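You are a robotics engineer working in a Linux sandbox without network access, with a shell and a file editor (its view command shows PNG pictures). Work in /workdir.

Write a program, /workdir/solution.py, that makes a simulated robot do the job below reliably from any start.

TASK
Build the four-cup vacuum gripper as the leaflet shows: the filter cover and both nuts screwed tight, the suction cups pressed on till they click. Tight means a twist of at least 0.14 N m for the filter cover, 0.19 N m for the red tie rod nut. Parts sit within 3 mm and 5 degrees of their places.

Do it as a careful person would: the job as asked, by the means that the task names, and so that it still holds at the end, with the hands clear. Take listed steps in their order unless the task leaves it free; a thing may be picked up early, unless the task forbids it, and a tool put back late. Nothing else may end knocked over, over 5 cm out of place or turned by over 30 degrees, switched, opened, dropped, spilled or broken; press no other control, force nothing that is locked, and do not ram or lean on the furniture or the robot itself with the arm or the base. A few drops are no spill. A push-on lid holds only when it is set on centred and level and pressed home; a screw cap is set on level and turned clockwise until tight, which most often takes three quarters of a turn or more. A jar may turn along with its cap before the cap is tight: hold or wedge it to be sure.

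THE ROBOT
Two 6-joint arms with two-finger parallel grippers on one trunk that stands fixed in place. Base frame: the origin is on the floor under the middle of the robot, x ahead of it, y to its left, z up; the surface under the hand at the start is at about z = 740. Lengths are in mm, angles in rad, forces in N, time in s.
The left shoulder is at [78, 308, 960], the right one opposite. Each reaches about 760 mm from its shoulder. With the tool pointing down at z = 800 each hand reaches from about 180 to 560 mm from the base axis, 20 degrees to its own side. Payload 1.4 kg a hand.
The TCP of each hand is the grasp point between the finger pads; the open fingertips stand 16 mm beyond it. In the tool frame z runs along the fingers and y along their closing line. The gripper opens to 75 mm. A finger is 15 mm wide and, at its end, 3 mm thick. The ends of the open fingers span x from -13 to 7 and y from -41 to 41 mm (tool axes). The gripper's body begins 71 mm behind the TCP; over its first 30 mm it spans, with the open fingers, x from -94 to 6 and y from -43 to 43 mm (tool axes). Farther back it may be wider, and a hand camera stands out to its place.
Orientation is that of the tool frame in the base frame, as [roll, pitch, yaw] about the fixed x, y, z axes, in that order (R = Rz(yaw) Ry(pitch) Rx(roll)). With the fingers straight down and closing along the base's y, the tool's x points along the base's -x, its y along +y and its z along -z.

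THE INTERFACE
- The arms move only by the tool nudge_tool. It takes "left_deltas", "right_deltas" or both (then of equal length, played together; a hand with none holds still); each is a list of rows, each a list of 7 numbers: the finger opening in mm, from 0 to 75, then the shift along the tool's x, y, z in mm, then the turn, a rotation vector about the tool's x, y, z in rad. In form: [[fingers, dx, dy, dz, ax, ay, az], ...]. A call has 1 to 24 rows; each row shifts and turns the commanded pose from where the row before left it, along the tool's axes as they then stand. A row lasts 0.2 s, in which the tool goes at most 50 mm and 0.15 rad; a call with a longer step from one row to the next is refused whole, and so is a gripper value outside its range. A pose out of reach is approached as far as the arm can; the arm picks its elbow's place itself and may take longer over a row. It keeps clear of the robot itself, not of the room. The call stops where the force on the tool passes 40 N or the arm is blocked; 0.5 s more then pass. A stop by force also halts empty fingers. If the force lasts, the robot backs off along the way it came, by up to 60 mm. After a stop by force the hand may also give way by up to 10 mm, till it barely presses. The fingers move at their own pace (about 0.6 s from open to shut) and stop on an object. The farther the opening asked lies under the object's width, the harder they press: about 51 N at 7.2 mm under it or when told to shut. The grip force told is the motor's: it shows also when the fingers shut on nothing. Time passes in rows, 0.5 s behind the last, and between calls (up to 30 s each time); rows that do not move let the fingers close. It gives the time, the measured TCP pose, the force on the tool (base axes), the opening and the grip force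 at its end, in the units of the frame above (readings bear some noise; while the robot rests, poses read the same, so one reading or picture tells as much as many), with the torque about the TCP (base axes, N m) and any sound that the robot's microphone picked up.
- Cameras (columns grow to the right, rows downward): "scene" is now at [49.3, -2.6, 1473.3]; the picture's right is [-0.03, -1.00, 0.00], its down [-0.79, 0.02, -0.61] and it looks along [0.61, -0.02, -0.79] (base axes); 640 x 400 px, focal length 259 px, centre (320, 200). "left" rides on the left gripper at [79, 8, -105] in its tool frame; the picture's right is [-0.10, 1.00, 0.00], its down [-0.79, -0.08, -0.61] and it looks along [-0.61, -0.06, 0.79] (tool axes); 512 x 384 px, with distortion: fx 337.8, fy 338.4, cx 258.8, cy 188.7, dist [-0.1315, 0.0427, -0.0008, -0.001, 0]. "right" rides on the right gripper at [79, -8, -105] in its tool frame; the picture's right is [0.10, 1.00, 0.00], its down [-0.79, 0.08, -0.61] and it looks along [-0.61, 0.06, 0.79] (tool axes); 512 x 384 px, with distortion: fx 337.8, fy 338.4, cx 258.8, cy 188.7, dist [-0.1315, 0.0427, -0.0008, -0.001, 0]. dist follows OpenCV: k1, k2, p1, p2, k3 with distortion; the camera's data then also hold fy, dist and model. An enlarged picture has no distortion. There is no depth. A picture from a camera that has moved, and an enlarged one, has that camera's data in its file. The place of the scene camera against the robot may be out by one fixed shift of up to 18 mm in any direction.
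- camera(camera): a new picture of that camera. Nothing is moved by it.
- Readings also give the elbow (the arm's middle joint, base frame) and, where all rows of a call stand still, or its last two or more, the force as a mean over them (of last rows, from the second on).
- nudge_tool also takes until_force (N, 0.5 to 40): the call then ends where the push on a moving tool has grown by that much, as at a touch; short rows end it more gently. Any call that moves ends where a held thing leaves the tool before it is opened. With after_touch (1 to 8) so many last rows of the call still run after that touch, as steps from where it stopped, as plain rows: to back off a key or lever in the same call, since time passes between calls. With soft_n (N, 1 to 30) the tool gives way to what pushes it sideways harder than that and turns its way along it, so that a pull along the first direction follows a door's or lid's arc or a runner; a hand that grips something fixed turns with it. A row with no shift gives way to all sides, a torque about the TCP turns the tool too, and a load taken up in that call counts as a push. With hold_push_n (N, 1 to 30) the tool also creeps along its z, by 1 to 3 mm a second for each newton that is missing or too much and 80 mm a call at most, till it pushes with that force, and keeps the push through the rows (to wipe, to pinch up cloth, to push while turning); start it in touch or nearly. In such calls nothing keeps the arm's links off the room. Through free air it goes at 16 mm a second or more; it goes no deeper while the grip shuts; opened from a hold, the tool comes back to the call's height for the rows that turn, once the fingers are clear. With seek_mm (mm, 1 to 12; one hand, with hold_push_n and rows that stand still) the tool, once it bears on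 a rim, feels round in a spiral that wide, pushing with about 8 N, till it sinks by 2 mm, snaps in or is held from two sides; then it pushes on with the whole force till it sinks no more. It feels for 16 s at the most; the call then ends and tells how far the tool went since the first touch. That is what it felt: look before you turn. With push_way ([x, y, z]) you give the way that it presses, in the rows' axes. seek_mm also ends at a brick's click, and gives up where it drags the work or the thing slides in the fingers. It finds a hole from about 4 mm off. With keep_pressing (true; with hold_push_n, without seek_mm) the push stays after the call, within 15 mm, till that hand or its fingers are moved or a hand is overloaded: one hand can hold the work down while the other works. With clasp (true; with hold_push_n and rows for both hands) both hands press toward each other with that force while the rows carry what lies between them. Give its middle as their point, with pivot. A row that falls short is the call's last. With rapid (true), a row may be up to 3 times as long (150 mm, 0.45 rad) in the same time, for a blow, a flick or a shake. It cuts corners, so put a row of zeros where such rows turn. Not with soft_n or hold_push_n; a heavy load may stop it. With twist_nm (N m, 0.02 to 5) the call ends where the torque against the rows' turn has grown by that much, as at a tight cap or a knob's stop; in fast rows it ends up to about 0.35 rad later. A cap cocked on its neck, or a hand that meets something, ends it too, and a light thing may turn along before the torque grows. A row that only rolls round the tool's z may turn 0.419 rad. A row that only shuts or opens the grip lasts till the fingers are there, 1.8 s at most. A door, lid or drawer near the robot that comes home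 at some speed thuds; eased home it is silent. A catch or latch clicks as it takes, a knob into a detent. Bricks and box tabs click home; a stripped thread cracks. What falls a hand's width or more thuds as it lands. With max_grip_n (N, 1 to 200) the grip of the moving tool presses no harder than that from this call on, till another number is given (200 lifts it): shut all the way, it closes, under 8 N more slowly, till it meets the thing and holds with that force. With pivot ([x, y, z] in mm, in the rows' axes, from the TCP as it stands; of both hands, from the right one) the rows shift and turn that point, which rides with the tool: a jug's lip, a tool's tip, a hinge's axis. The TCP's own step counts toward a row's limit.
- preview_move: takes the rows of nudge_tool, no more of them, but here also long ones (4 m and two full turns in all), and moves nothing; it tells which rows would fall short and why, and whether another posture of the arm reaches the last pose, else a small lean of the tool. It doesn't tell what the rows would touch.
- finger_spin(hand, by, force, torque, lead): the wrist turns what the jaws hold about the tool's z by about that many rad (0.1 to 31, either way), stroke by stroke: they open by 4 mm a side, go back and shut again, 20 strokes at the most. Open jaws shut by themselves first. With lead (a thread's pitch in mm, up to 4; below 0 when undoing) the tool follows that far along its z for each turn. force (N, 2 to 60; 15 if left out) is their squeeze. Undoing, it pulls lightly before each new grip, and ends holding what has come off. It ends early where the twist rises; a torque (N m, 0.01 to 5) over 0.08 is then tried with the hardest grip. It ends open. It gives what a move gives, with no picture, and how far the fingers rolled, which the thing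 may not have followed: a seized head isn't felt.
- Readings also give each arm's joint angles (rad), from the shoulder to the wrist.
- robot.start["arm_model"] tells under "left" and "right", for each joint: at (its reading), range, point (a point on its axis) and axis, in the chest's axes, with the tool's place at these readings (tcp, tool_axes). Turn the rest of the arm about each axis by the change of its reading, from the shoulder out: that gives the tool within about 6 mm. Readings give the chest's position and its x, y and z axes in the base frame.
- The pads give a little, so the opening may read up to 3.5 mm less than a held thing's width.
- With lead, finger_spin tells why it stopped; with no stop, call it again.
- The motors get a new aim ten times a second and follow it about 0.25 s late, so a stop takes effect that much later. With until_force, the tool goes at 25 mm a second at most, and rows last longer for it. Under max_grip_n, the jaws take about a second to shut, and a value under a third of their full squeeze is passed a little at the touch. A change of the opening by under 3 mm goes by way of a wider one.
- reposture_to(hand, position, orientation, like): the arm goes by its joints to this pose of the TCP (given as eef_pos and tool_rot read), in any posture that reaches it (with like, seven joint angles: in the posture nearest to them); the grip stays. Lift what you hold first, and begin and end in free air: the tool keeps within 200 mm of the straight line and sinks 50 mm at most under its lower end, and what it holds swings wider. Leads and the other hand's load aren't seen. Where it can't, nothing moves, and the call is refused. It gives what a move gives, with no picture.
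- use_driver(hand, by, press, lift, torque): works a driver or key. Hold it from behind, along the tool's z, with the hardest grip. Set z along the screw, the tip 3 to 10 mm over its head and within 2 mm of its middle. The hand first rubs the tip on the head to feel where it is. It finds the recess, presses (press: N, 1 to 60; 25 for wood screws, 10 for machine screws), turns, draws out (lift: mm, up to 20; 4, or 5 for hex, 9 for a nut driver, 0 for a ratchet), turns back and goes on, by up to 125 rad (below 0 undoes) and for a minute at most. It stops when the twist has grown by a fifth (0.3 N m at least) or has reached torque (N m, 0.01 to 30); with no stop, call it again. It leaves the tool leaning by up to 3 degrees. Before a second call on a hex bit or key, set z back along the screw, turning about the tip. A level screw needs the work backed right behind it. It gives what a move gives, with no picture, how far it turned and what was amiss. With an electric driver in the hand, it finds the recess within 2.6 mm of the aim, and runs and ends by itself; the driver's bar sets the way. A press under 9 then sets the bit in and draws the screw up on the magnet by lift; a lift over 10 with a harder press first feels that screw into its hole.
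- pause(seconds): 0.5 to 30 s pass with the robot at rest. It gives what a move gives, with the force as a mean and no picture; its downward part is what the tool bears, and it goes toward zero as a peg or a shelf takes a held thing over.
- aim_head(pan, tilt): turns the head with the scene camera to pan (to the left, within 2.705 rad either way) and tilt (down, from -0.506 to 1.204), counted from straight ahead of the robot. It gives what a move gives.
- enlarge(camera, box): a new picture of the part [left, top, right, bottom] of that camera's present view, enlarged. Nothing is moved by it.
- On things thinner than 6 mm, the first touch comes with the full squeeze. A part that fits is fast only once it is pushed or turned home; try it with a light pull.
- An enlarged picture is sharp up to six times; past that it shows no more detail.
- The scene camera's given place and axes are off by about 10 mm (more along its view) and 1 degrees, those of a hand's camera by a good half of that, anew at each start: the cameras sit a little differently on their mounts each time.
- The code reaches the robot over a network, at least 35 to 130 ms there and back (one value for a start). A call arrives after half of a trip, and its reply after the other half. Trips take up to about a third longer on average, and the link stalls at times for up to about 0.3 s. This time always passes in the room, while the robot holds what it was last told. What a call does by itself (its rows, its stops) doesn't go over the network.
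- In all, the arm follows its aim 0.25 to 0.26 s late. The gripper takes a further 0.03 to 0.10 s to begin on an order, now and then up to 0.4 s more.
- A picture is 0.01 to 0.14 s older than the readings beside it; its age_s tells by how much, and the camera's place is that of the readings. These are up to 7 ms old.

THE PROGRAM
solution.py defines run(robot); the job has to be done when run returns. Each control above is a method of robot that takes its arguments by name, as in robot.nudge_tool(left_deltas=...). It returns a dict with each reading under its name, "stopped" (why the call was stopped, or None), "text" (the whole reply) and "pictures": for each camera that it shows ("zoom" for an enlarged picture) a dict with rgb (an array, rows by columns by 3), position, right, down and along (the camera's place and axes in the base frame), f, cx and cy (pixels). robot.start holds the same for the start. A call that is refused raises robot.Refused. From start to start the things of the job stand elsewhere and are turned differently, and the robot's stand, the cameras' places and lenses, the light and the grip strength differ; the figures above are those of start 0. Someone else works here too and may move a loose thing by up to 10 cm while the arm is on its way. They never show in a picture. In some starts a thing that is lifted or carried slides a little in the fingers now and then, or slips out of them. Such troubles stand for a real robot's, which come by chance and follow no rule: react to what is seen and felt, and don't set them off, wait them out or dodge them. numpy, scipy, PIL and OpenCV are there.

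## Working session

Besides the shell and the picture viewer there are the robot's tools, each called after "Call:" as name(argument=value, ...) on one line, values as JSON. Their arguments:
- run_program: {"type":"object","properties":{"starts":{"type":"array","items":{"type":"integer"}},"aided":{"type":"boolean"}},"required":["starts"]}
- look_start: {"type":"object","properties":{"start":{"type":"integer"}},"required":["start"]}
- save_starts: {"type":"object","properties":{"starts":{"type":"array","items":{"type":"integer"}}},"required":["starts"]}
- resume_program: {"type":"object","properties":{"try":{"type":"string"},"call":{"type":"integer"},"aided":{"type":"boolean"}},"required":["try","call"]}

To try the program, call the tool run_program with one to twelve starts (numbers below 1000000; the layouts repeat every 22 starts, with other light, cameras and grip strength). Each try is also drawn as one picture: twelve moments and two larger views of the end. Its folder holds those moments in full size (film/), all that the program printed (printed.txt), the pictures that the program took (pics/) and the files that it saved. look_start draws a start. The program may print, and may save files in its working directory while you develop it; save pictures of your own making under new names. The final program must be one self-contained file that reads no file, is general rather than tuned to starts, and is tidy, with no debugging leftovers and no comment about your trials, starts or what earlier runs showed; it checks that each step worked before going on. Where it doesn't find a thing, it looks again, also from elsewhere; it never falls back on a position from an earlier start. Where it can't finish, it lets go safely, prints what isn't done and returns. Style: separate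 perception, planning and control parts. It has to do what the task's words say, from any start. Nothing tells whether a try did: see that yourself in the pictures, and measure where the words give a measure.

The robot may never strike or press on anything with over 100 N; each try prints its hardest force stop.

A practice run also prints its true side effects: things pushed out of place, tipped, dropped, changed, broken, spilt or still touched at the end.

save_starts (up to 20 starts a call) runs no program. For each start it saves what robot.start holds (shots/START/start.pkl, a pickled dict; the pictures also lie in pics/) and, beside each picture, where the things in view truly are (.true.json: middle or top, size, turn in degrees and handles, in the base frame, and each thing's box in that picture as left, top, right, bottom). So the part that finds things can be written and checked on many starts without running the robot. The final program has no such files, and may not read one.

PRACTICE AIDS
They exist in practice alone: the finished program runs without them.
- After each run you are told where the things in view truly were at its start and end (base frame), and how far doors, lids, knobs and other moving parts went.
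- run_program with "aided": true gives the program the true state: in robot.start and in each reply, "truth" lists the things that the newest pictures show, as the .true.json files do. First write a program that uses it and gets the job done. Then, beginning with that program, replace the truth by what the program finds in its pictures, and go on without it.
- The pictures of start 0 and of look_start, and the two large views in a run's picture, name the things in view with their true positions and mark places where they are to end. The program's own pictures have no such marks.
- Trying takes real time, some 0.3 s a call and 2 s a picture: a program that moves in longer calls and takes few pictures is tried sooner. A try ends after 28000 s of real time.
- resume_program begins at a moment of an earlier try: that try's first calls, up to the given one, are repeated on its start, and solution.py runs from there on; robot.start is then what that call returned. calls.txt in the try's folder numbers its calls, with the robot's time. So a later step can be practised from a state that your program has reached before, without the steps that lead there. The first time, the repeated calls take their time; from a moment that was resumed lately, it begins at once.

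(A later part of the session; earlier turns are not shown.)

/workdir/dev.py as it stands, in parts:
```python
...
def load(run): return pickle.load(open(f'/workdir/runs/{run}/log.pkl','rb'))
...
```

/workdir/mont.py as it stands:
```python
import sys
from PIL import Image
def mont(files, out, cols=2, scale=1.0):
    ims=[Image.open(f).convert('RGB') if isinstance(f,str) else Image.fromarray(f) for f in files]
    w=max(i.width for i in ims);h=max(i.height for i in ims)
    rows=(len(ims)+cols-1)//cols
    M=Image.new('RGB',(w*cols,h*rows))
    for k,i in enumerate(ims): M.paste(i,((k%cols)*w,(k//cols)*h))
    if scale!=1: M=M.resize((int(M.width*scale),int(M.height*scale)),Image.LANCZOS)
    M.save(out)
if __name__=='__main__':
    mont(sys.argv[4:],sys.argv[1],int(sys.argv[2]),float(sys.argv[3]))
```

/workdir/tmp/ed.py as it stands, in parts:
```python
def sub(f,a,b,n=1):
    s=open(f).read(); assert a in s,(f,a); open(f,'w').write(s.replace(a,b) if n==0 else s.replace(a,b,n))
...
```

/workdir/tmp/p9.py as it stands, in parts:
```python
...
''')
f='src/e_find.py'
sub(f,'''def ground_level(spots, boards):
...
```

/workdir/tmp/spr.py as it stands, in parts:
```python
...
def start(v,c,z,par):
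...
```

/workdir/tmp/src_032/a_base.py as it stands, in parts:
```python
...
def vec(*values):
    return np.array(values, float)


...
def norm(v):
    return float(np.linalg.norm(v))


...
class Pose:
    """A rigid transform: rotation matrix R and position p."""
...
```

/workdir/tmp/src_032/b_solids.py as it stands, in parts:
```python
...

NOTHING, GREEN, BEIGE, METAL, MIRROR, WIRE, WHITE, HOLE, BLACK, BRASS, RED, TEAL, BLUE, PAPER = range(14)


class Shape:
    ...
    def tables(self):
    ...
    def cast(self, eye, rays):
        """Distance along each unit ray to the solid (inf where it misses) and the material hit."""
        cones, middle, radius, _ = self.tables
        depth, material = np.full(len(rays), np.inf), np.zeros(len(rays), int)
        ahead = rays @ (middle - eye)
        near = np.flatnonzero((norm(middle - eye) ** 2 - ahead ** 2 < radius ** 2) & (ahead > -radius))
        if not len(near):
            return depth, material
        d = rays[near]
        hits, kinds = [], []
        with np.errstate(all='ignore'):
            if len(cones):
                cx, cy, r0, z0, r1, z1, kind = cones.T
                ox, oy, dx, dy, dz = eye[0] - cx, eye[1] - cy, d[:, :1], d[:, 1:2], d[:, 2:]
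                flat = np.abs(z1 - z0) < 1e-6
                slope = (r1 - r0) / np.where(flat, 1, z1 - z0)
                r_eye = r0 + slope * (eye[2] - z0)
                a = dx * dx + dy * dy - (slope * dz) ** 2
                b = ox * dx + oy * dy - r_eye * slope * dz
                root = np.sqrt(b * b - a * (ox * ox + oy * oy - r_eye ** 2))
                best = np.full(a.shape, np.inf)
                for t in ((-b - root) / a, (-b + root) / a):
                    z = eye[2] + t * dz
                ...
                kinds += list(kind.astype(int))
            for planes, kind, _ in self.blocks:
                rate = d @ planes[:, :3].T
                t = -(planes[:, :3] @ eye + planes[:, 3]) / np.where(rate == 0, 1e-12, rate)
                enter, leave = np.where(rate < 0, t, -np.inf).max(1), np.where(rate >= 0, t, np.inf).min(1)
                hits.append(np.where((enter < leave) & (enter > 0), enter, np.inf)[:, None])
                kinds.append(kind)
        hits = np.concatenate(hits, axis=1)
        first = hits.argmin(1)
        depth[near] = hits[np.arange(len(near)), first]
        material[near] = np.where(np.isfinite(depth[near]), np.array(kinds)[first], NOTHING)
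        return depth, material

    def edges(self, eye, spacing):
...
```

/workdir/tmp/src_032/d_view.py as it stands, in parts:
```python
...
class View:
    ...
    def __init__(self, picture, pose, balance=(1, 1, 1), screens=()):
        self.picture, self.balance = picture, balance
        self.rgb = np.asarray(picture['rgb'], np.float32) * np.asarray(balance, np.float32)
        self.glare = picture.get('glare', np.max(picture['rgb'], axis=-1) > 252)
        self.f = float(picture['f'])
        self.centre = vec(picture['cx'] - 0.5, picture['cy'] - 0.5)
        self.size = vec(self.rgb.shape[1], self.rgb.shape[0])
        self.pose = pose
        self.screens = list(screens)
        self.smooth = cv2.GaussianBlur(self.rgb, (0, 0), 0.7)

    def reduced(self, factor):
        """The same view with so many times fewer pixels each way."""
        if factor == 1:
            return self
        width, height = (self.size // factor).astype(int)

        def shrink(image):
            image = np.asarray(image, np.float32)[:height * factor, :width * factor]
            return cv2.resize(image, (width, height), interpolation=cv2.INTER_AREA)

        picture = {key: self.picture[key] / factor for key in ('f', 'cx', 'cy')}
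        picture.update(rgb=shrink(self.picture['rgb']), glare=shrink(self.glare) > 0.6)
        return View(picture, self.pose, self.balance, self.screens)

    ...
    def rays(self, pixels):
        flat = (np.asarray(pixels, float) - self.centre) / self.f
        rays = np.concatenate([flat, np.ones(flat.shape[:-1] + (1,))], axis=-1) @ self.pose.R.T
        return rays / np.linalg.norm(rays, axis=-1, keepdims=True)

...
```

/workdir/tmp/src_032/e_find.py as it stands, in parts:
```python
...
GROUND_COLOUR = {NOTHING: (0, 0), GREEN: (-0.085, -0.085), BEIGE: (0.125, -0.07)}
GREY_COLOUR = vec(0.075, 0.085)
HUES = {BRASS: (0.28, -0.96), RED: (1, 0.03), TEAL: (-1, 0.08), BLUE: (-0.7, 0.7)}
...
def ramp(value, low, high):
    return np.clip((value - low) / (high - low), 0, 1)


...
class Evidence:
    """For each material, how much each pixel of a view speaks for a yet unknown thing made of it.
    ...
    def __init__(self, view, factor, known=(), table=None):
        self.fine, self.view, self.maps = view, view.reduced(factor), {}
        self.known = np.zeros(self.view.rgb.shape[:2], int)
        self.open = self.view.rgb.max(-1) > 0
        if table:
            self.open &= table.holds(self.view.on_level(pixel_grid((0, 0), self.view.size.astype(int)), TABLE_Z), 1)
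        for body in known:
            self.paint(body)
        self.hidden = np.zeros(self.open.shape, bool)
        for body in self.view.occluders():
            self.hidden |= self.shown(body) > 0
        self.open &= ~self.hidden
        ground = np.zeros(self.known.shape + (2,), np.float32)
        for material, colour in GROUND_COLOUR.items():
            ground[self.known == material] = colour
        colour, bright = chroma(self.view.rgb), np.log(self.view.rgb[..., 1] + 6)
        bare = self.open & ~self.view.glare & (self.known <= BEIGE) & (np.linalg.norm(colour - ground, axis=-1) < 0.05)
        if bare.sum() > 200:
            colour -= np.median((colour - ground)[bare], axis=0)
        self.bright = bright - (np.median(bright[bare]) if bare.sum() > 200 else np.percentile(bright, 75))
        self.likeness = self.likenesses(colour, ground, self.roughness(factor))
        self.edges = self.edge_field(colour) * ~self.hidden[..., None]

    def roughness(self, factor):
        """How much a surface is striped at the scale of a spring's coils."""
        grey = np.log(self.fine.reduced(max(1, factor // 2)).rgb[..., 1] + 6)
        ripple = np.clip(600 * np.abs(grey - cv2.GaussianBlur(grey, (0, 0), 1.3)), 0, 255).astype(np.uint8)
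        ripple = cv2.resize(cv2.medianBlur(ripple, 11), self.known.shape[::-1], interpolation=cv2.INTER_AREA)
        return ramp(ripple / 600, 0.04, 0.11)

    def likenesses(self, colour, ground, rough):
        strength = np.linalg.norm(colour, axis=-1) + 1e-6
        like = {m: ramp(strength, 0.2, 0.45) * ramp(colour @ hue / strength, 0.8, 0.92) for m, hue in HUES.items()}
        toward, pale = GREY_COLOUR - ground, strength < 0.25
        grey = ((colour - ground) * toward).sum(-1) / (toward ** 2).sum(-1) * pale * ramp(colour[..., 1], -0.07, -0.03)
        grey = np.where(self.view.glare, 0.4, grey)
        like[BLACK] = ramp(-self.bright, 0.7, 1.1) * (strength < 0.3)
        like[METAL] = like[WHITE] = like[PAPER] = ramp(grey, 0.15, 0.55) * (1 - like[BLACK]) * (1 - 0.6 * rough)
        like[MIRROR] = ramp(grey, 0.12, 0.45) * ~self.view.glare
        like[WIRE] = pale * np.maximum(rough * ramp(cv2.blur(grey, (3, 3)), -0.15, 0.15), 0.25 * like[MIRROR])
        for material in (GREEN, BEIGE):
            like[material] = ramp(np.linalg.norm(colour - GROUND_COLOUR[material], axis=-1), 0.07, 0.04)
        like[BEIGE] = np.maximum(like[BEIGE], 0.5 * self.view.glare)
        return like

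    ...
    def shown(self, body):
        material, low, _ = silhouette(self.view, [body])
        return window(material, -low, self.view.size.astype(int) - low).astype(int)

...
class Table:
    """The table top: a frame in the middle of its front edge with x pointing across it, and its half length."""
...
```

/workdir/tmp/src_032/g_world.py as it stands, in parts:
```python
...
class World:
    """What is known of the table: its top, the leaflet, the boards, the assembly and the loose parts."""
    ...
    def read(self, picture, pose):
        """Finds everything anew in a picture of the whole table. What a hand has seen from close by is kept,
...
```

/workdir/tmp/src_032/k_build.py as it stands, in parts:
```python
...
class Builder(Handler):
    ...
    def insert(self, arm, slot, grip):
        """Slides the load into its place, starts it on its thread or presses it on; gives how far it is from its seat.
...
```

```bash
cd /workdir && cat tmp/mock.py; echo ------; cat tmp/scan.py; echo ------; cat tmp/x.py; cat dev.py | head -60; cat py
```

```text
import dev, sys, time, traceback
from dev import *
from tmp.scan import load_world
G=dev.__dict__; LOG=[]
def desc(g): return f"{g.hand[0]}{g.channel[1] or ''} d{round(azimuth(-g.pose.R[:,0])/RAD)} l{round(slant_of(g.pose.R.T@UP)/RAD)} s{round(g.slant/RAD)} o{g.opening:.0f}"
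G.update(say=lambda *a: LOG.append(' '.join(map(str,a))) if a[0] in ('PLAN','SETBACK','HINDRANCE','SITE','BAD') else None, shot=lambda *a:None, checkpoint=lambda *a:None, tw=lambda *a:'', versus=lambda *a:'', first_line=lambda *a:'', desc=desc, overview=lambda *a:None)
say=G['say']
class Fake:
    class Refused(Exception): pass
    def __init__(s,pan):
        s.t=0; s.n=0; s.pose={h:tool_pose(h,vec(0.1,0.3,1.5,1.3,1.57,0.1)) for h in SIDE}; s.start=s.reply(); s.start['head pan, tilt']=[pan,1]; s.start['pictures']={h:None for h in SIDE}
    def reply(s):
        r=dict(stopped=None,text='')
        for h,p in s.pose.items():
            r.update({h+'_eef_pos':p.p,h+'_tool_rot':Rotation.from_matrix(p.R).as_euler('xyz'),h+'_wrist_force':[0,0,0],h+'_ft_torque':[0,0,0],h+'_joint angles':[0]*7})
        return r
    def nudge_tool(s,**k):
        h='left' if 'left_deltas' in k else 'right'; rows=k[h+'_deltas']; s.t+=.6+.2*len(rows); s.n+=1; worst=9
        for r in rows:
            if norm(r[1:4])>50 or norm(r[4:])>.15 or not 0<=r[0]<=75: raise s.Refused(str(np.round(r,2)))
            s.pose[h]=s.pose[h]*Pose(rot(r[4:]),r[1:4]); worst=min(worst,joint_slack(joints_for(h,s.pose[h].R,s.pose[h].p)))
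        if worst<-0.05: say('BAD','slack',round(worst,2),traceback.extract_stack()[-5].name,traceback.extract_stack()[-6].name)
        return s.reply()
G['giving']=lambda *a: np.zeros(6)
Arm.width=property(lambda a: a.opening if a.opening>0 else a.fake)
Arm.twist=property(lambda a: 0.4)
class Mock(Builder):
    def survey(s):
        for arm in s.arms.values(): s.park(arm)
        s.world.carried=False
    def get_ready(s): s.survey()
    def search(s,kind):
        say('BAD','search',kind.name); s.world.loose.append(Thing(kind,Pose(None,(685,-268,740))))
    def sight(s,arm,thing): s.rig.robot.n+=7; return s.world.replace(thing,thing.at(thing.pose))
    def take(s,thing,grip): s.arms[grip.hand].fake=grip.place[1]; return super().take(thing,grip)
    def inspect(s,arm): s.rig.robot.n+=7; return True
    def press_on(s,*a): super().press_on(*a); return True
    def find_assembly(s,arm,view=None): s.rig.robot.n+=7; return s.world.assembly.pose
    def height_over_seat(s,arm,slot):
        s.rig.robot.n+=7
        if slot.kind.torque: s.world.fill(slot,slot.depth-1)
        return 0.0
    def start_thread(s,*a): super().start_thread(*a); return True
    def regrip(s,arm,slot,squeeze): arm.fake=slot.kind.grip[1]; return super().regrip(arm,slot,squeeze)
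import json
def setup(k):
    r=Fake(0.82*(k==21)); b=Mock(r); b.world=w=load_world(k)
    T=json.load(open(glob.glob(f'/workdir/shots/{k}/pics/*scene*true.json')[0]))['things']
    A=[];B=[]
    for t in w.loose:
        if t.kind.round:
            c=min((vec(*x['centre']) for x in T),key=lambda c:norm(c-t.middle))
            if norm(c-t.middle)<32: A.append(c[:2]);B.append(t.middle[:2])
    M=cv2.estimateAffinePartial2D(np.array(A),np.array(B),ransacReprojThreshold=4)[0]; ang=math.atan2(M[1,0],M[0,0])
    for h,a in b.arms.items():
        v=ArmModel.USUAL.copy(); s=shoulder(h); c=vec(500,s[1]); v[6:8]=M[:,:2]@c+M[:,2]-(rot_z(ang)[:2,:2]@(c-s[:2])+s[:2]); v[11]=ang; a.model.adopt(v); a.model.sightings=[0]*any(reach_of(h,t.pose.p)<BOARD_REACH for t in w.boards)
    return r,b
def mock(k,verbose=False):
    LOG.clear(); t0=time.time(); r,b=setup(k); G['print']=lambda *a:None
    try: b.build()
    except Impasse: pass
    except Exception: LOG.append('BAD '+traceback.format_exc()[-700:])
    b.finish()
    short=[l for l in LOG if not l.startswith('PLAN')]; plans=[l for l in LOG if l.startswith('PLAN')]
    print(k,'left',len(b.to_do),'sim',round(r.t),'cpu',round(time.time()-t0),'legs',len(plans),'maxcost',max(float(l.split()[-2]) for l in plans) if plans else None,'|',' | '.join(LOG if verbose else dict.fromkeys(short)).replace('| PLAN','\n   PLAN'),flush=True)
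    return b
if __name__=='__main__':
    for k in sys.argv[1:]:
        if k!='-v': mock(int(k),'-v' in sys.argv)
------
from dev import *
def scan(k):
    f=glob.glob(f'/workdir/runs/01[12]_start{k}/scan.pkl')[0]; pic,R,p=pickle.load(open(f,'rb')); pic['rgb']=pic['rgb'].astype(np.float32); return pic,Pose(R,p)
KINDS={k.name:k for k in BOARDS+[LEAFLET,FLANGE,CARRIER,KEEPER]+list(ROUND_KINDS)}
def dump_world(w): return dict(table=w.table.__dict__,scene=w.scene_pose,things=[(t.kind.name,t.pose) for t in w.things()])
def load_world(k):
    d=pickle.load(open(f'/workdir/tmp/world{k}.pkl','rb')); w=World(0.82*(k==21)); w.table=Table.__new__(Table); w.table.__dict__.update(d['table']); w.scene_pose=d['scene']
    T=[Thing(KINDS[n],p) for n,p in d['things']]; w.boards,w.leaflet,w.assembly,w.loose=T[:2],T[2],T[3],T[4:]; return w
if __name__=='__main__':
    for k in map(int,sys.argv[1:]):
        t0=time.time(); w=World(0); w.read(*scan(k)); v=w.view; pickle.dump(dump_world(w),open(f'tmp/world{k}.pkl','wb'))
        L=w.table.frame.inv()*w.leaflet.pose
        print(k,'%.0fs'%(time.time()-t0),'front',w.table.frame.p[:2].round(),round(w.table.half),'leaflet',L.p[:2].round(),round(L.yaw/RAD),[(kd.name,w.missing(kd)) for kd in ROUND_KINDS+(CARRIER,KEEPER) if w.missing(kd)],[(t.kind.name,'lying' if t.lying else 'inv') for t in w.loose if t.lying or t.inverted],flush=True)
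        cv2.imwrite(f'tmp/scan{k}.jpg',draw(v,w.bodies())[...,::-1],[1,92])
------
import sys; sys.path.insert(0,'/workdir')
import resource
from dev import *
import json
from PIL import Image
rss('import')
w,m,v,d,_=rec('runs/032_start55/v1381_sight.pkl'); t=min(w.parts(CUP),key=lambda t:norm(t.middle-v.pose.p)); t=w.replace(t,sight_part(v,t,w).thing); rss('sight')
f=sorted(glob.glob('runs/032_start55/pics/*zoom.json'),key=lambda f:int(os.path.basename(f).split('_')[0]))[-1]; j=json.load(open(f)); j['rgb']=np.array(Image.open(f[:-4]+'png').convert('RGB'))
given=campose(d['picture']); tool0=tool_pose('left',d['q']); tool=campose(j)*given.inv()*tool0; print(f,j['position'],tool.p,given.p,tool0.p); q=joints_for('left',tool.R,tool.p)
v2=View(j,m.camera(q),v.balance,v.screens); s=sight_part(v2,t,w); print(s.fit.support,s.thing.middle); rss('sight2')
M={'left':m,'right':m}; P=Planner(w,M,w.things()); rss('planner'); g=P.resting_goals(SPRING); rss('goals')
g=P.resting_goals(CARRIER); rss('goals')
list(building_sites(w,M)); rss('sites')
s=pickle.load(open('runs/032_start51/v0019_scan.pkl','rb')); pic=s['picture']; pic['rgb']=pic['rgb'].astype(np.float32); print(pic['rgb'].shape); rss('loaded')
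w=World(0); w.read(pic,Pose(*s['state']['scene'])); rss('read'); w.read(pic,Pose(*s['state']['scene'])); rss('read')
import sys,pickle,glob,os,time
import numpy as np
np.set_printoptions(precision=2,suppress=True,linewidth=200)
for _f in sorted(glob.glob('/workdir/src/*.py')):
    exec(compile(open(_f).read(),_f,'exec'),globals())
from mont import mont
def load(run): return pickle.load(open(f'/workdir/runs/{run}/log.pkl','rb'))
def readpose(r,h): return Pose(Rotation.from_euler('xyz', r[h+'_tool_rot']).as_matrix(), r[h+'_eef_pos'])
def readq(r,h): return np.delete(np.array(r[h+'_joint angles']),2)
def campose(p): return Pose(Rotation.from_matrix(np.c_[p['right'],p['down'],p['along']]).as_matrix(),p['position'])
def draw(view,bodies,others=(),z=1,g=.8,im=None,col=(255,0,255)):
    if im is None:
        im=(255*np.clip(view.rgb/np.percentile(view.rgb,99.5),0,1)**g).astype(np.uint8); im=cv2.resize(im,None,fx=z,fy=z,interpolation=cv2.INTER_CUBIC)
    if bodies:
        o=Outline(view,bodies,others,3)
        for p in (o.pixels+.5)*z-.5: im[int(round(p[1])),int(round(p[0]))]=col
    return im
import io
_h=open('/workdir/exp/hooks.py').read()
exec(_h[_h.index('KINDS = {'):_h.index('def resumed')])
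def rec(f):
    d=pickle.load(open(f,'rb')); w=restore_world(World(0),d['state']); a=d['state']['arms'][d['hand']]; m=restore_model(ArmModel(d['hand']),a)
    v=View(d['picture'],Pose(*d['pose']),a['balance'],[(hand_shape(d['width'],0.7),m.mount.inv())])
    return w,m,v,d,_T(a['load'])
#!/bin/bash
cd /workdir; PYTHONPATH=/workdir:$PYTHONPATH OMP_NUM_THREADS=1 OPENBLAS_NUM_THREADS=1 exec python3 "$@"
```

```bash
cd /workdir && cat src/i_control.py; sed -n 1,60p src/a_base.py
```

```text
# ======================================================================================
# Control: the robot's calls
# ======================================================================================

ROW_SHIFT, ROW_TURN, MOST_ROWS = 45.0, 0.14, 24
HAND_PICTURE, SCENE_PICTURE = vec(512, 384), vec(640, 400)


def picture_pose(picture):
    axes = np.c_[picture['right'], picture['down'], picture['along']]
    return Pose(Rotation.from_matrix(axes).as_matrix(), picture['position'])


class Rig:
    """The robot and its newest readings. If it stands askew at the table, its head shows at the start which way that is."""

    def __init__(self, robot):
        self.robot, self.reading, self.snaps = robot, robot.start, 0
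        pan = float(robot.start['head pan, tilt'][0])
        self.facing = pan if abs(pan) > 0.35 else 0.0

    def call(self, name, **arguments):
        try:
            reply = getattr(self.robot, name)(**arguments)
        except self.robot.Refused as refusal:
            raise Setback(f'the robot refused {name}: {refusal}')
        if 'left_eef_pos' in reply:
            self.reading = reply
        self.snaps += any('heard' in line and ('snap' in line or 'click' in line) for line in reply['text'].splitlines())
        return reply

    def enlarge(self, camera, box):
        return self.call('enlarge', camera=camera, box=[float(edge) for edge in box])['pictures']['zoom']

    def face_table(self):
        """Turns the head to the table; gives the pose of its camera, and overlapping boxes that cover the table in its picture."""
        self.call('aim_head', pan=self.facing, tilt=1.0)
        whole = self.call('camera', camera='scene')['pictures']['scene']
        view = View(whole, picture_pose(whole))
        corners = view.project([rot_z(self.facing) @ (x, y, TABLE_Z + 10) for x in (185, 880) for y in (-780, 780)])
        low, high = np.maximum(corners.min(0), 0), np.minimum(corners.max(0), SCENE_PICTURE)
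        tile = SCENE_PICTURE / 4
        counts = np.ceil((high - low - (20, 15)) / (tile - (20, 15))).astype(int)
        starts = [np.linspace(low[k], high[k] - tile[k], counts[k]).round() for k in range(2)]
        return view.pose, [(u, v, u + tile[0], v + tile[1]) for v in starts[1] for u in starts[0]]

    def scan(self, boxes):
        return stitch([self.enlarge('scene', box) for box in boxes])


class Arm:
    """Moves one hand by its true pose, and looks through its camera.

    The joints are soft. `push` is the downward force that the hand is meant to put on what it touches, or
    minus the weight that it carries; the command leads the joints by as much as they give way under it.
    A move counts from where the arm is; one that goes `onward` counts from where the last one was aimed,
    so that whatever a touch has kept the arm from doing is taken back."""

    def __init__(self, rig, hand):
        self.rig, self.hand, self.model = rig, hand, ArmModel(hand)
        self.lens = rig.reading['pictures'][hand]
        self.opening, self.balance, self.load, self.hold = 75.0, np.ones(3), None, None
        self.push, self.aim, self.stirred = 0.0, self.q, False
        self.parking = self.raised(rig.facing + SIDE[hand] * 0.55)

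    def read(self, name):
        return self.rig.reading[f'{self.hand}_{name}']

    @property
    def read_pose(self):
        return Pose(Rotation.from_euler('xyz', self.read('tool_rot')).as_matrix(), self.read('eef_pos'))

    @property
    def q(self):
        pose = self.read_pose
        q = joints_for(self.hand, pose.R, pose.p)
        return np.delete(self.read('joint angles'), 2) if np.isnan(q).any() else q

    @property
    def pose(self):
        return self.model.tool(self.q)

    @property
    def width(self):
        return float(self.read('grip_width'))

    @property
    def twist(self):
        """The torque against a clockwise turn."""
        return float(self.read('ft_torque')[2])

    @property
    def held(self):
        """The load at its place in the base frame."""
        return self.load.at(self.pose * self.load.pose)

    @property
    def parked(self):
        return np.abs(self.q - self.parking).max() < 0.1

    def joints(self, pose):
        q = self.model.joints(pose)
        if np.isnan(q).any():
            raise Setback('a pose is out of reach')
        return q

    def raised(self, swing, reach=290, height=190, lean=0.55):
        """The readings at which the hand is high over the table, in some direction from the shoulder."""
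        return self.joints(Pose(tool_axes(swing, lean), shoulder(self.hand) + reach * heading(swing) + height * UP))

    def send(self, rows, **options):
        """Plays rows till they end or the robot stops; gives the reason for the stop, or None."""
        for first in range(0, len(rows), MOST_ROWS):
            reply = self.rig.call('nudge_tool', **{self.hand + '_deltas': rows[first:first + MOST_ROWS]}, **options)
            if reply['stopped']:
                self.push, self.aim = min(self.push, 0.0), self.q
                return reply['stopped']
        return None

    def grip(self, opening, **options):
        self.opening = opening
        self.send([[float(opening)] + [0.0] * 6], **options)

    def play(self, path, push=None, onward=False, **options):
        """Goes through joint readings, one a row, and on the first rows changes over to a new push."""
        change = 0.0 if push is None else push - self.push
        pushes = self.push + change * np.minimum(1, np.arange(len(path) + 1) / min(len(path), 1 + abs(change) // 3))
        poses = [tool_pose(self.hand, q + giving(self.hand, q, -force * UP))
                 for q, force in zip([self.aim if onward else self.q] + list(path), pushes)]
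        steps = [a.inv() * b for a, b in zip(poses, poses[1:])]
        self.push, self.aim, self.stirred = pushes[-1], path[-1], True
        return self.send([[float(value) for value in (self.opening, *step.p, *rotvec(step.R))] for step in steps], **options)

    def travel(self, corners, pace=1.0):
        """Goes through joint readings in straight lines of the joints."""
        path, last = [], self.q
        for corner in corners:
            for count in itertools.count(1):
                leg = list(np.linspace(last, corner, count + 1))
                poses = [tool_pose(self.hand, q) for q in leg]
                steps = np.array([a.twist_to(b) for a, b in zip(poses, poses[1:])])
                if np.all(np.linalg.norm(steps.reshape(-1, 2, 3), axis=2) <= pace * vec(ROW_SHIFT, ROW_TURN)):
                    break
            path, last = path + leg[1:], corner
        return self.play(path)

    def move(self, goal, step=6.0, push=None, onward=False):
        """Goes to a pose in a straight line, by about so many mm a row, starting and ending gently."""
        start = self.model.tool(self.aim) if onward else self.pose
        twist, change = start.twist_to(goal), 0.0 if push is None else abs(push - self.push)
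        count = math.ceil(max(norm(twist[:3]) / step, norm(twist[3:]) / (step * 0.005), change / 3, 3))
        shares = 0.5 - 0.5 * np.cos(np.r_[1:count + 1, count] * math.pi / count)
        return self.play([self.joints(start.nudged(twist * share)) for share in shares], push, onward)

    def descend(self, goal, heights):
        """Comes down toward a pose by stages; each one corrects what the friction of the joints has left."""
        for stage in [goal.shifted(height * UP) for height in heights]:
            self.move(stage)
            for _ in range(2):
                if norm(self.pose.p - stage.p) > 4.0:
                    say('again', tw(self.pose, stage))  #dev
                    self.move(self.pose.nudged(0.6 * self.pose.twist_to(stage)), 1.5)
            if norm(self.pose.p - stage.p) > 6.0:
                self.move(self.pose.shifted(25 * UP))
                raise Setback('the hand does not get where it should')

    def press(self, push):
        self.move(self.model.tool(self.aim), push=push, onward=True)

    def seek(self, radius, push=5.0):
        """Lets the robot feel round for the mouth that the load rests beside, and push it in."""
        way = [float(value) for value in self.pose.R.T @ -UP]
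        self.send([[float(self.opening)] + [0.0] * 6] * 2, hold_push_n=push, seek_mm=radius, push_way=way)
        force = self.read('wrist_force')[2]
        self.push, self.aim = force if force > 3 else 0.0, self.q

    def roll(self, goal, step, push=None, onward=False, **options):
        """Goes to a pose by turning evenly about the vertical, by about so many rad a row."""
        start = self.model.tool(self.aim) if onward else self.pose
        twist = start.twist_to(goal)
        count = max(2, math.ceil(norm(twist[3:]) / step), math.ceil(norm(twist[:3]) / 4))
        return self.play([self.joints(start.nudged(twist * k / count)) for k in range(1, count + 1)], push, onward, **options)

    def relax(self):
        """Stops pressing on what the hand touches."""
        self.move(self.pose, push=0.0, onward=True)

    def box_around(self, points, least):
        """The part of the camera's plain picture, at least so many pixels wide, that shows some points."""
        local = self.model.camera(self.q).inv()(points)
        flat = local[:, :2] / np.maximum(local[:, 2:], 20)
        square = np.minimum((flat ** 2).sum(1, keepdims=True), 1.2)
        k1, k2 = self.lens['dist'][:2]
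        pixels = flat * (1 + k1 * square + k2 * square ** 2) * self.lens['f'] + (self.lens['cx'], self.lens['cy'])
        size = HAND_PICTURE * np.clip((np.ptp(pixels, axis=0) / HAND_PICTURE).max(), least / HAND_PICTURE[0], 1)
        low = np.clip((pixels.min(0) + pixels.max(0) - size) / 2, 0, HAND_PICTURE - size)
        return (*low, *(low + size))

    def settle(self):
        """Waits till the arm, which trails its command, has come to rest."""
        for _ in range(4 * self.stirred):
            before = self.read_pose
            self.rig.call('pause', seconds=0.5)
            if norm(self.read_pose.p - before.p) < 0.25:
                break
        self.stirred = False

    def look(self, points=None, least=128):
        """A view through the hand's camera, enlarged to the given points if there are any."""
        self.settle()
        box = (0, 0, *HAND_PICTURE) if points is None else self.box_around(points, least)
        screens = [(hand_shape(self.width, 0.7), self.model.mount.inv())]
        return View(self.rig.enlarge(self.hand, box), self.model.camera(self.q), self.balance, screens)
"""Builds the four-cup vacuum gripper of the leaflet with two arms and three cameras."""
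import collections
import copy
import functools
import itertools
import math

import cv2
import numpy as np
from scipy.optimize import least_squares
from scipy.spatial import ConvexHull
from scipy.spatial.distance import cdist
from scipy.spatial.transform import Rotation

# ======================================================================================
# Geometry helpers
# ======================================================================================

UP = np.array([0.0, 0.0, 1.0])
RAD = math.pi / 180


def vec(*values):
    return np.array(values, float)


def unit(v):
    return np.asarray(v, float) / max(np.linalg.norm(v), 1e-12)


def norm(v):
    return float(np.linalg.norm(v))


def wrap(angle):
    return (angle + math.pi) % (2 * math.pi) - math.pi


def rot(rotvec):
    return cv2.Rodrigues(np.asarray(rotvec, float).reshape(3, 1))[0]


def rotvec(matrix):
    return Rotation.from_matrix(matrix).as_rotvec()


def rot_z(angle):
    c, s = math.cos(angle), math.sin(angle)
    return np.array([[c, -s, 0], [s, c, 0], [0, 0, 1.0]])


def rot_y(angle):
    c, s = math.cos(angle), math.sin(angle)
    return np.array([[c, 0, s], [0, 1.0, 0], [-s, 0, c]])


def rot_x(angle):
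    c, s = math.cos(angle), math.sin(angle)
    return np.array([[1.0, 0, 0], [0, c, -s], [0, s, c]])
```

```bash
cd /workdir && cat > tmp/e1.py <<'EOF'
import sys; sys.path.insert(0,'/workdir')
from tmp.ed import *
f='src/b_solids.py'
sub(f,'''        cones, middle, radius, _ = self.tables
        depth, material = np.full(len(rays), np.inf), np.zeros(len(rays), int)
        ahead = rays @ (middle - eye)
        near = np.flatnonzero((norm(middle - eye) ** 2 - ahead ** 2 < radius ** 2) & (ahead > -radius))
        if not len(near):
            return depth, material
        d = rays[near]
        hits, kinds = [], []
''','''        depth, material = np.full(len(rays), np.inf), np.zeros(len(rays), int)
        ahead = rays @ (self.middle - eye)
        near = np.flatnonzero((norm(self.middle - eye) ** 2 - ahead ** 2 < self.radius ** 2) & (ahead > -self.radius))
        size = RAY_BATCH // (len(self.cones) + 10)
        for first in range(0, len(near), size):
            batch = near[first:first + size]
            depth[batch], material[batch] = self.first_hits(eye, rays[batch])
        return depth, material

    def first_hits(self, eye, d):
        cones, hits, kinds = self.tables[0], [], []
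''')
sub(f,'''        first = hits.argmin(1)
        depth[near] = hits[np.arange(len(near)), first]
        material[near] = np.where(np.isfinite(depth[near]), np.array(kinds)[first], NOTHING)
        return depth, material
''','''        depth = hits.min(1)
        return depth, np.where(np.isfinite(depth), np.array(kinds)[hits.argmin(1)], NOTHING)
''')
sub(f,'''TEAL, BLUE, PAPER = range(14)
''','''TEAL, BLUE, PAPER = range(14)
RAY_BATCH = 40000
''')
EOF
cat tmp/ed.py; ./py tmp/e1.py && ./py tmp/mem.py
```

```text
def sub(f,a,b,n=1):
    s=open(f).read(); assert a in s,(f,a); open(f,'w').write(s.replace(a,b) if n==0 else s.replace(a,b,n))
def cut(f,a,b,new):
    s=open(f).read(); i=s.index(a); j=s.index(b,i) if b else len(s); open(f,'w').write(s[:i]+new+s[j:])
import np peak 0 np now 0 | rss peak 96 now 97 0.0s
sight np peak 11 np now 5 | rss peak 115 now 113 1.1s
assembly np peak 9 np now 5 | rss peak 115 now 113 0.0s
locate np peak 16 np now 5 | rss peak 122 now 121 35.7s
planner np peak 29 np now 29 | rss peak 144 now 144 0.0s
goals np peak 43 np now 30 | rss peak 156 now 144 1.3s
goals np peak 75 np now 54 | rss peak 182 now 170 1.1s
askew np peak 128 np now 54 | rss peak 237 now 168 1.2s
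drag np peak 54 np now 53 | rss peak 237 now 168 0.0s
sites np peak 86 np now 53 | rss peak 237 now 197 6.8s
offset np peak 77 np now 53 | rss peak 237 now 197 0.0s
(896, 2560, 3)
loaded np peak 95 np now 82 | rss peak 237 now 223 0.0s
read np peak 276 np now 134 | rss peak 408 now 296 20.3s
read np peak 328 np now 134 | rss peak 456 now 354 17.4s
```

```bash
cd /workdir && cat > tmp/e1.py <<'EOF'
import sys; sys.path.insert(0,'/workdir')
from tmp.ed import *
f='src/d_view.py'
cut(f,'''        self.picture, self.balance = picture, balance
''','''    def reduced(''','''        self.picture, self.balance, self.pose, self.screens = picture, balance, pose, list(screens)
        self.f = float(picture['f'])
        self.centre = vec(picture['cx'] - 0.5, picture['cy'] - 0.5)
        self.size = vec(*np.shape(picture['rgb'])[1::-1])

    @functools.cached_property
    def rgb(self):
        return np.asarray(self.picture['rgb'], np.float32) * np.asarray(self.balance, np.float32)

    @functools.cached_property
    def smooth(self):
        return cv2.GaussianBlur(self.rgb, (0, 0), 0.7)

    @functools.cached_property
    def glare(self):
        return self.picture['glare'] if 'glare' in self.picture else np.max(self.picture['rgb'], axis=-1) > 252

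''')
EOF
./py tmp/e1.py; cat > tmp/mem2.py <<'EOF'
import sys; sys.path.insert(0,'/workdir')
import resource, tracemalloc, dev
from dev import *
tracemalloc.start()
def wrapf(name, f):
    def g(*a,**k):
        c0,p0=tracemalloc.get_traced_memory(); tracemalloc.reset_peak(); t0=time.time()
        r=f(*a,**k); c,p=tracemalloc.get_traced_memory(); print(name,'before',c0>>20,'peak',p>>20,'after',c>>20,'%.1f'%(time.time()-t0)); return r
    return g
G=dev.__dict__
for n in 'table_balance find_large level_camera refined sight_bar find_round_parts'.split(): G[n]=wrapf(n,G[n])
Table.__init__=wrapf('Table',Table.__init__); Evidence.__init__=wrapf('Evidence',Evidence.__init__)
s=pickle.load(open('runs/032_start51/v0019_scan.pkl','rb')); pic=s['picture']; pic['rgb']=pic['rgb'].astype(np.float32)
w=World(0); w.read(pic,Pose(*s['state']['scene'])); print(resource.getrusage(0).ru_maxrss//1024)
EOF
./py tmp/mem2.py
```

```text
table_balance before 28 peak 138 after 81 0.1
Table before 28 peak 111 after 54 0.1
Evidence before 54 peak 83 after 71 0.1
find_large before 73 peak 77 after 74 0.5
find_large before 74 peak 79 after 74 0.9
find_large before 71 peak 78 after 74 1.0
level_camera before 74 peak 114 after 74 0.6
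level_camera before 74 peak 114 after 74 0.5
level_camera before 74 peak 114 after 74 0.5
level_camera before 74 peak 114 after 74 0.5
refined before 74 peak 101 after 101 0.1
Table before 101 peak 157 after 101 0.1
Evidence before 101 peak 130 after 118 0.2
find_large before 97 peak 103 after 100 0.6
sight_bar before 100 peak 137 after 100 0.4
find_large before 97 peak 101 after 99 0.8
sight_bar before 99 peak 137 after 99 0.3
Evidence before 97 peak 214 after 165 0.6
find_round_parts before 165 peak 191 after 178 13.2
340
```

```bash
cd /workdir && cat > tmp/e1.py <<'EOF'
import sys; sys.path.insert(0,'/workdir')
from tmp.ed import *
f='src/e_find.py'
sub(f,'GREY_COLOUR = vec(0.075, 0.085)','GREY_COLOUR = np.float32((0.075, 0.085))')
sub(f,'ramp(colour @ hue / strength','ramp(colour @ np.float32(hue) / strength')
sub(f,'colour - GROUND_COLOUR[material], axis','colour - np.float32(GROUND_COLOUR[material]), axis')
sub(f,'self.known = np.zeros(self.view.rgb.shape[:2], int)','self.known = np.zeros(self.view.rgb.shape[:2], np.uint8)')
sub(f,'self.view.size.astype(int) - low).astype(int)','self.view.size.astype(int) - low).astype(np.uint8)')
sub(f,'return ramp(ripple / 600, 0.04, 0.11)','return ramp(np.float32(ripple) / 600, 0.04, 0.11)')
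EOF
./py tmp/e1.py; ./py tmp/mem2.py | tail -3; python3 -c "import numpy; print(numpy.__version__)"; cat tmp/resight.py | head -40; ls runs/032_start49 | tr '\n' ' ' | cut -c1-1500; tmp/lg.sh 032_start49 380 470 200
```

```text
Evidence before 92 peak 178 after 138 0.5
find_round_parts before 138 peak 164 after 151 11.7
302
2.3.5
import sys; sys.path.insert(0,'/workdir')
from dev import *
import re
def arr(s): return np.array(s.split(),float)
part,parts=int(sys.argv[1]),int(sys.argv[2]); i=0
for f in sorted(sum([glob.glob(f'/workdir/runs/{r}*/v*_sight.pkl') for r in sys.argv[3:]],[])):
    i+=1
    if i%parts!=part: continue
    c=int(f.split('/v')[-1][:4]); run=f.split('/')[-2]
    line=[l for l in open(os.path.dirname(f)+'/log.txt') if l.startswith(f'[{c} ') and '] sight' in l]
    if not line: continue
    m=re.match(r'\[.*?\] sight (\D+?) (-?\d\.\d+) (-?[\d.]+) \[(.*?)\] \[(.*?)\] ?(?:TRUE\[(.*?)\])?',line[0]); kind=KINDS[m.group(1)]
    w,mod,v,d,load=rec(f)
    c3=[t for t in w.things() if t.kind is kind]
    thing=min(c3,key=lambda t:angle_between(t.middle-v.pose.p,v.rays(v.size/2)))
    t0=time.time(); s=sight_part(v,thing,w); dp=s.thing.pose.p-thing.pose.p; old=arr(m.group(4))
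    if norm(dp-old)>1.5 or s.fit.support<0.4: print(run,c,kind.name,'old',m.group(2),m.group(3),old,'new',round(s.fit.support,2),round(float(s.share),2),dp,'lying' if s.thing.lying else '','TRUE',m.group(6),'elev',round(-unit(thing.middle-v.pose.p)[2],2),'%.1fs'%(time.time()-t0),flush=True)
calls.txt film film.png log.txt moves.txt pics printed.txt solution.py state_0118.pkl state_0139.pkl state_0166.pkl state_0199.pkl state_0358.pkl state_0385.pkl state_0413.pkl v0019_scan.jpg v0019_scan.pkl v0118_scan.jpg v0118_scan.pkl v0121_sight.jpg v0121_sight.pkl v0128_load.jpg v0128_load.pkl v0131_load.jpg v0131_load.pkl v0139_sight.jpg v0139_sight.pkl v0142_sight.jpg v0142_sight.pkl v0149_load.jpg v0149_load.pkl v0152_assembly.jpg v0152_assembly.pkl v0155_assembly.jpg v0155_assembly.pkl v0156_load.jpg v0156_load.pkl v0166_assembly.jpg v0166_assembly.pkl v0166_verify.jpg v0166_verify.pkl v0169_sight.jpg v0169_sight.pkl v0176_load.jpg v0176_load.pkl v0180_assembly.jpg v0180_assembly.pkl v0184_assembly.jpg v0184_assembly.pkl v0185_load.jpg v0185_load.pkl v0199_assembly.jpg v0199_assembly.pkl v0199_verify.jpg v0199_verify.pkl v0202_assembly.jpg v0202_assembly.pkl v0205_assembly.jpg v0205_assembly.pkl v0208_assembly.jpg v0208_assembly.pkl v0208_verify.jpg v0208_verify.pkl v0217_assembly.jpg v0217_assembly.pkl v0217_verify.jpg v0217_verify.pkl v0226_assembly.jpg v0226_assembly.pkl v0226_verify.jpg v0226_verify.pkl v0235_assembly.jpg v0235_assembly.pkl v0235_verify.jpg v0235_verify.pkl v0243_assembly.jpg v0243_assembly.pkl v0243_verify.jpg v0243_verify.pkl v0251_assembly.jpg v0251_assembly.pkl v0251_verify.jpg v0251_verify.pkl v0259_assembly.jpg v0259_assembly.pkl v0259_verify.jpg v0259_verify.pkl v0268_assembly.jpg v0268_assembly.pkl v0268_verify.jpg v0268_verify.pkl v0276_as
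380 SHORT spacer 5.4 [-0.4 -0.45 6.] [-0.1 -0. -0.2] [-0.5, -0.2, 0.3]
385 assembly 0.68 494 [-0.21 -0.59 0.] [0. -0. 0.2] TRUE[3. 2.4 -0.] tilt0 yaw-100.0
385 VERIFY spacer 0.0 0.64 TRUE[2.9 2.7 -0.] tilt0 yaw28.0
385 CHECKPOINT before spacer 80.0
385 PLAN spacer [565.34 61.46 761.97] l dir0 lean30 sl30 op39 > l dir0 lean30 sl30 op39 1.3 final
388 sight spacer 0.54 0.36 [-1.04 2.14 0.45] [0.3 -0.3 -0.1] TRUE[3.8 1.5 -0.4] tilt0 yaw-19.0
391 at grip [-0.52 -1.51 -0.06] [-0.1 0.2 -0.3]
395 load 0.57 [-0.9 0.02 0.58] [-0.1 1. 0.] at [-2.9 0.02 8.07] 21.2 TRUE[3.6 2.8 -1.] tilt1 yaw-19.0
398 assembly 0.71 67 [-0.94 -0.12 -0.2] [0. 0.2 0.1] TRUE[3.7 2.5 0.2] tilt0 yaw-100.0
401 assembly 0.71 213 [-0.62 -0.19 0.48] [0.2 0.1 -0.2] TRUE[4.4 2.9 -0.5] tilt0 yaw-100.0
402 load 0.81 [0.04 -0.02 -0.03] [0.1 -0.1 -0.] at [-2.86 -0. 8.03] 21.2 TRUE[4.4 3.9 -1.1] tilt0 yaw-19.0
405 before [0. 0. 0.] [-0.33 0.01 3.41] [0.1 -0.3 -0.2]
406 tap [0.26 -0.14 -7.09] [0.2 0.1 0.] [-0.3, 0.4, 0.1]
407 SHORT spacer 0.0 [-0.83 0.01 0.27] [0.2 0.2 0.2] [0.0, -0.9, 3.4]
413 assembly 0.73 516 [0.37 0.7 0.89] [0.1 0. -0.] TRUE[4.2 2.2 -0.9] tilt0 yaw-100.0
413 VERIFY spacer -0.3 0.63 TRUE[3.5 2.8 -0.7] tilt0 yaw-19.0
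413 CHECKPOINT before carrier bar 0.0
413 PLAN carrier bar [440.13 368. 766.11] l dir-6 lean6 sl6 op49 > l dir-100 lean6 sl6 op49 0.3 final
416 sight carrier bar 0.8 0.75 [-0.31 -0.78 0.37] [-0. 0.2 -0.1] TRUE[2.1 2.8 -0.5] tilt0 yaw-5.0
419 at grip [-0.38 -0.19 -1.22] [0.1 -0. 0.1]
423 load 0.79 [-0.07 0.1 0.05] [-0.3 -0.1 -0.] at [-0.21 0.1 11.43] 31.6 TRUE[2.7 3. -1.3] tilt1 yaw-6.0
424 SETBACK the arm was stopped on its way: stopped in row 8 (left hand): the held thing left the tool; the commanded pose is now the measured one
443 SURVEY missing [] TRUE[3.9 2.8 -0.] tilt0 yaw-100.0
443 PLAN carrier bar [440.24 334.56 766.01] l dir-7 lean-6 sl-6 op49 > l dir80 lean-6 sl-6 op49 0.6 final
446 sight carrier bar 0.27 0.13 [-15.85 -2.97 -0.16] [-0. 0. 0.4] TRUE[12.6 -4.6 -3.8] tilt102 yaw-7.0
446 SETBACK the carrier bar is not where it was
464 SURVEY missing [] TRUE[3.9 2.8 -0.] tilt0 yaw-100.0
464 PLAN carrier bar [442.91 334.25 766.] l dir-7 lean18 sl18 op49 > l dir-100 lean18 sl18 op49 1.5 final
467 sight carrier bar 0.25 0.09 [-13.07 -2.53 -0.84] [0.1 0.1 -0.7] TRUE[7.1 -4.7 -3.2] tilt102 yaw-7.0
467 SETBACK the carrier bar is not where it was
```

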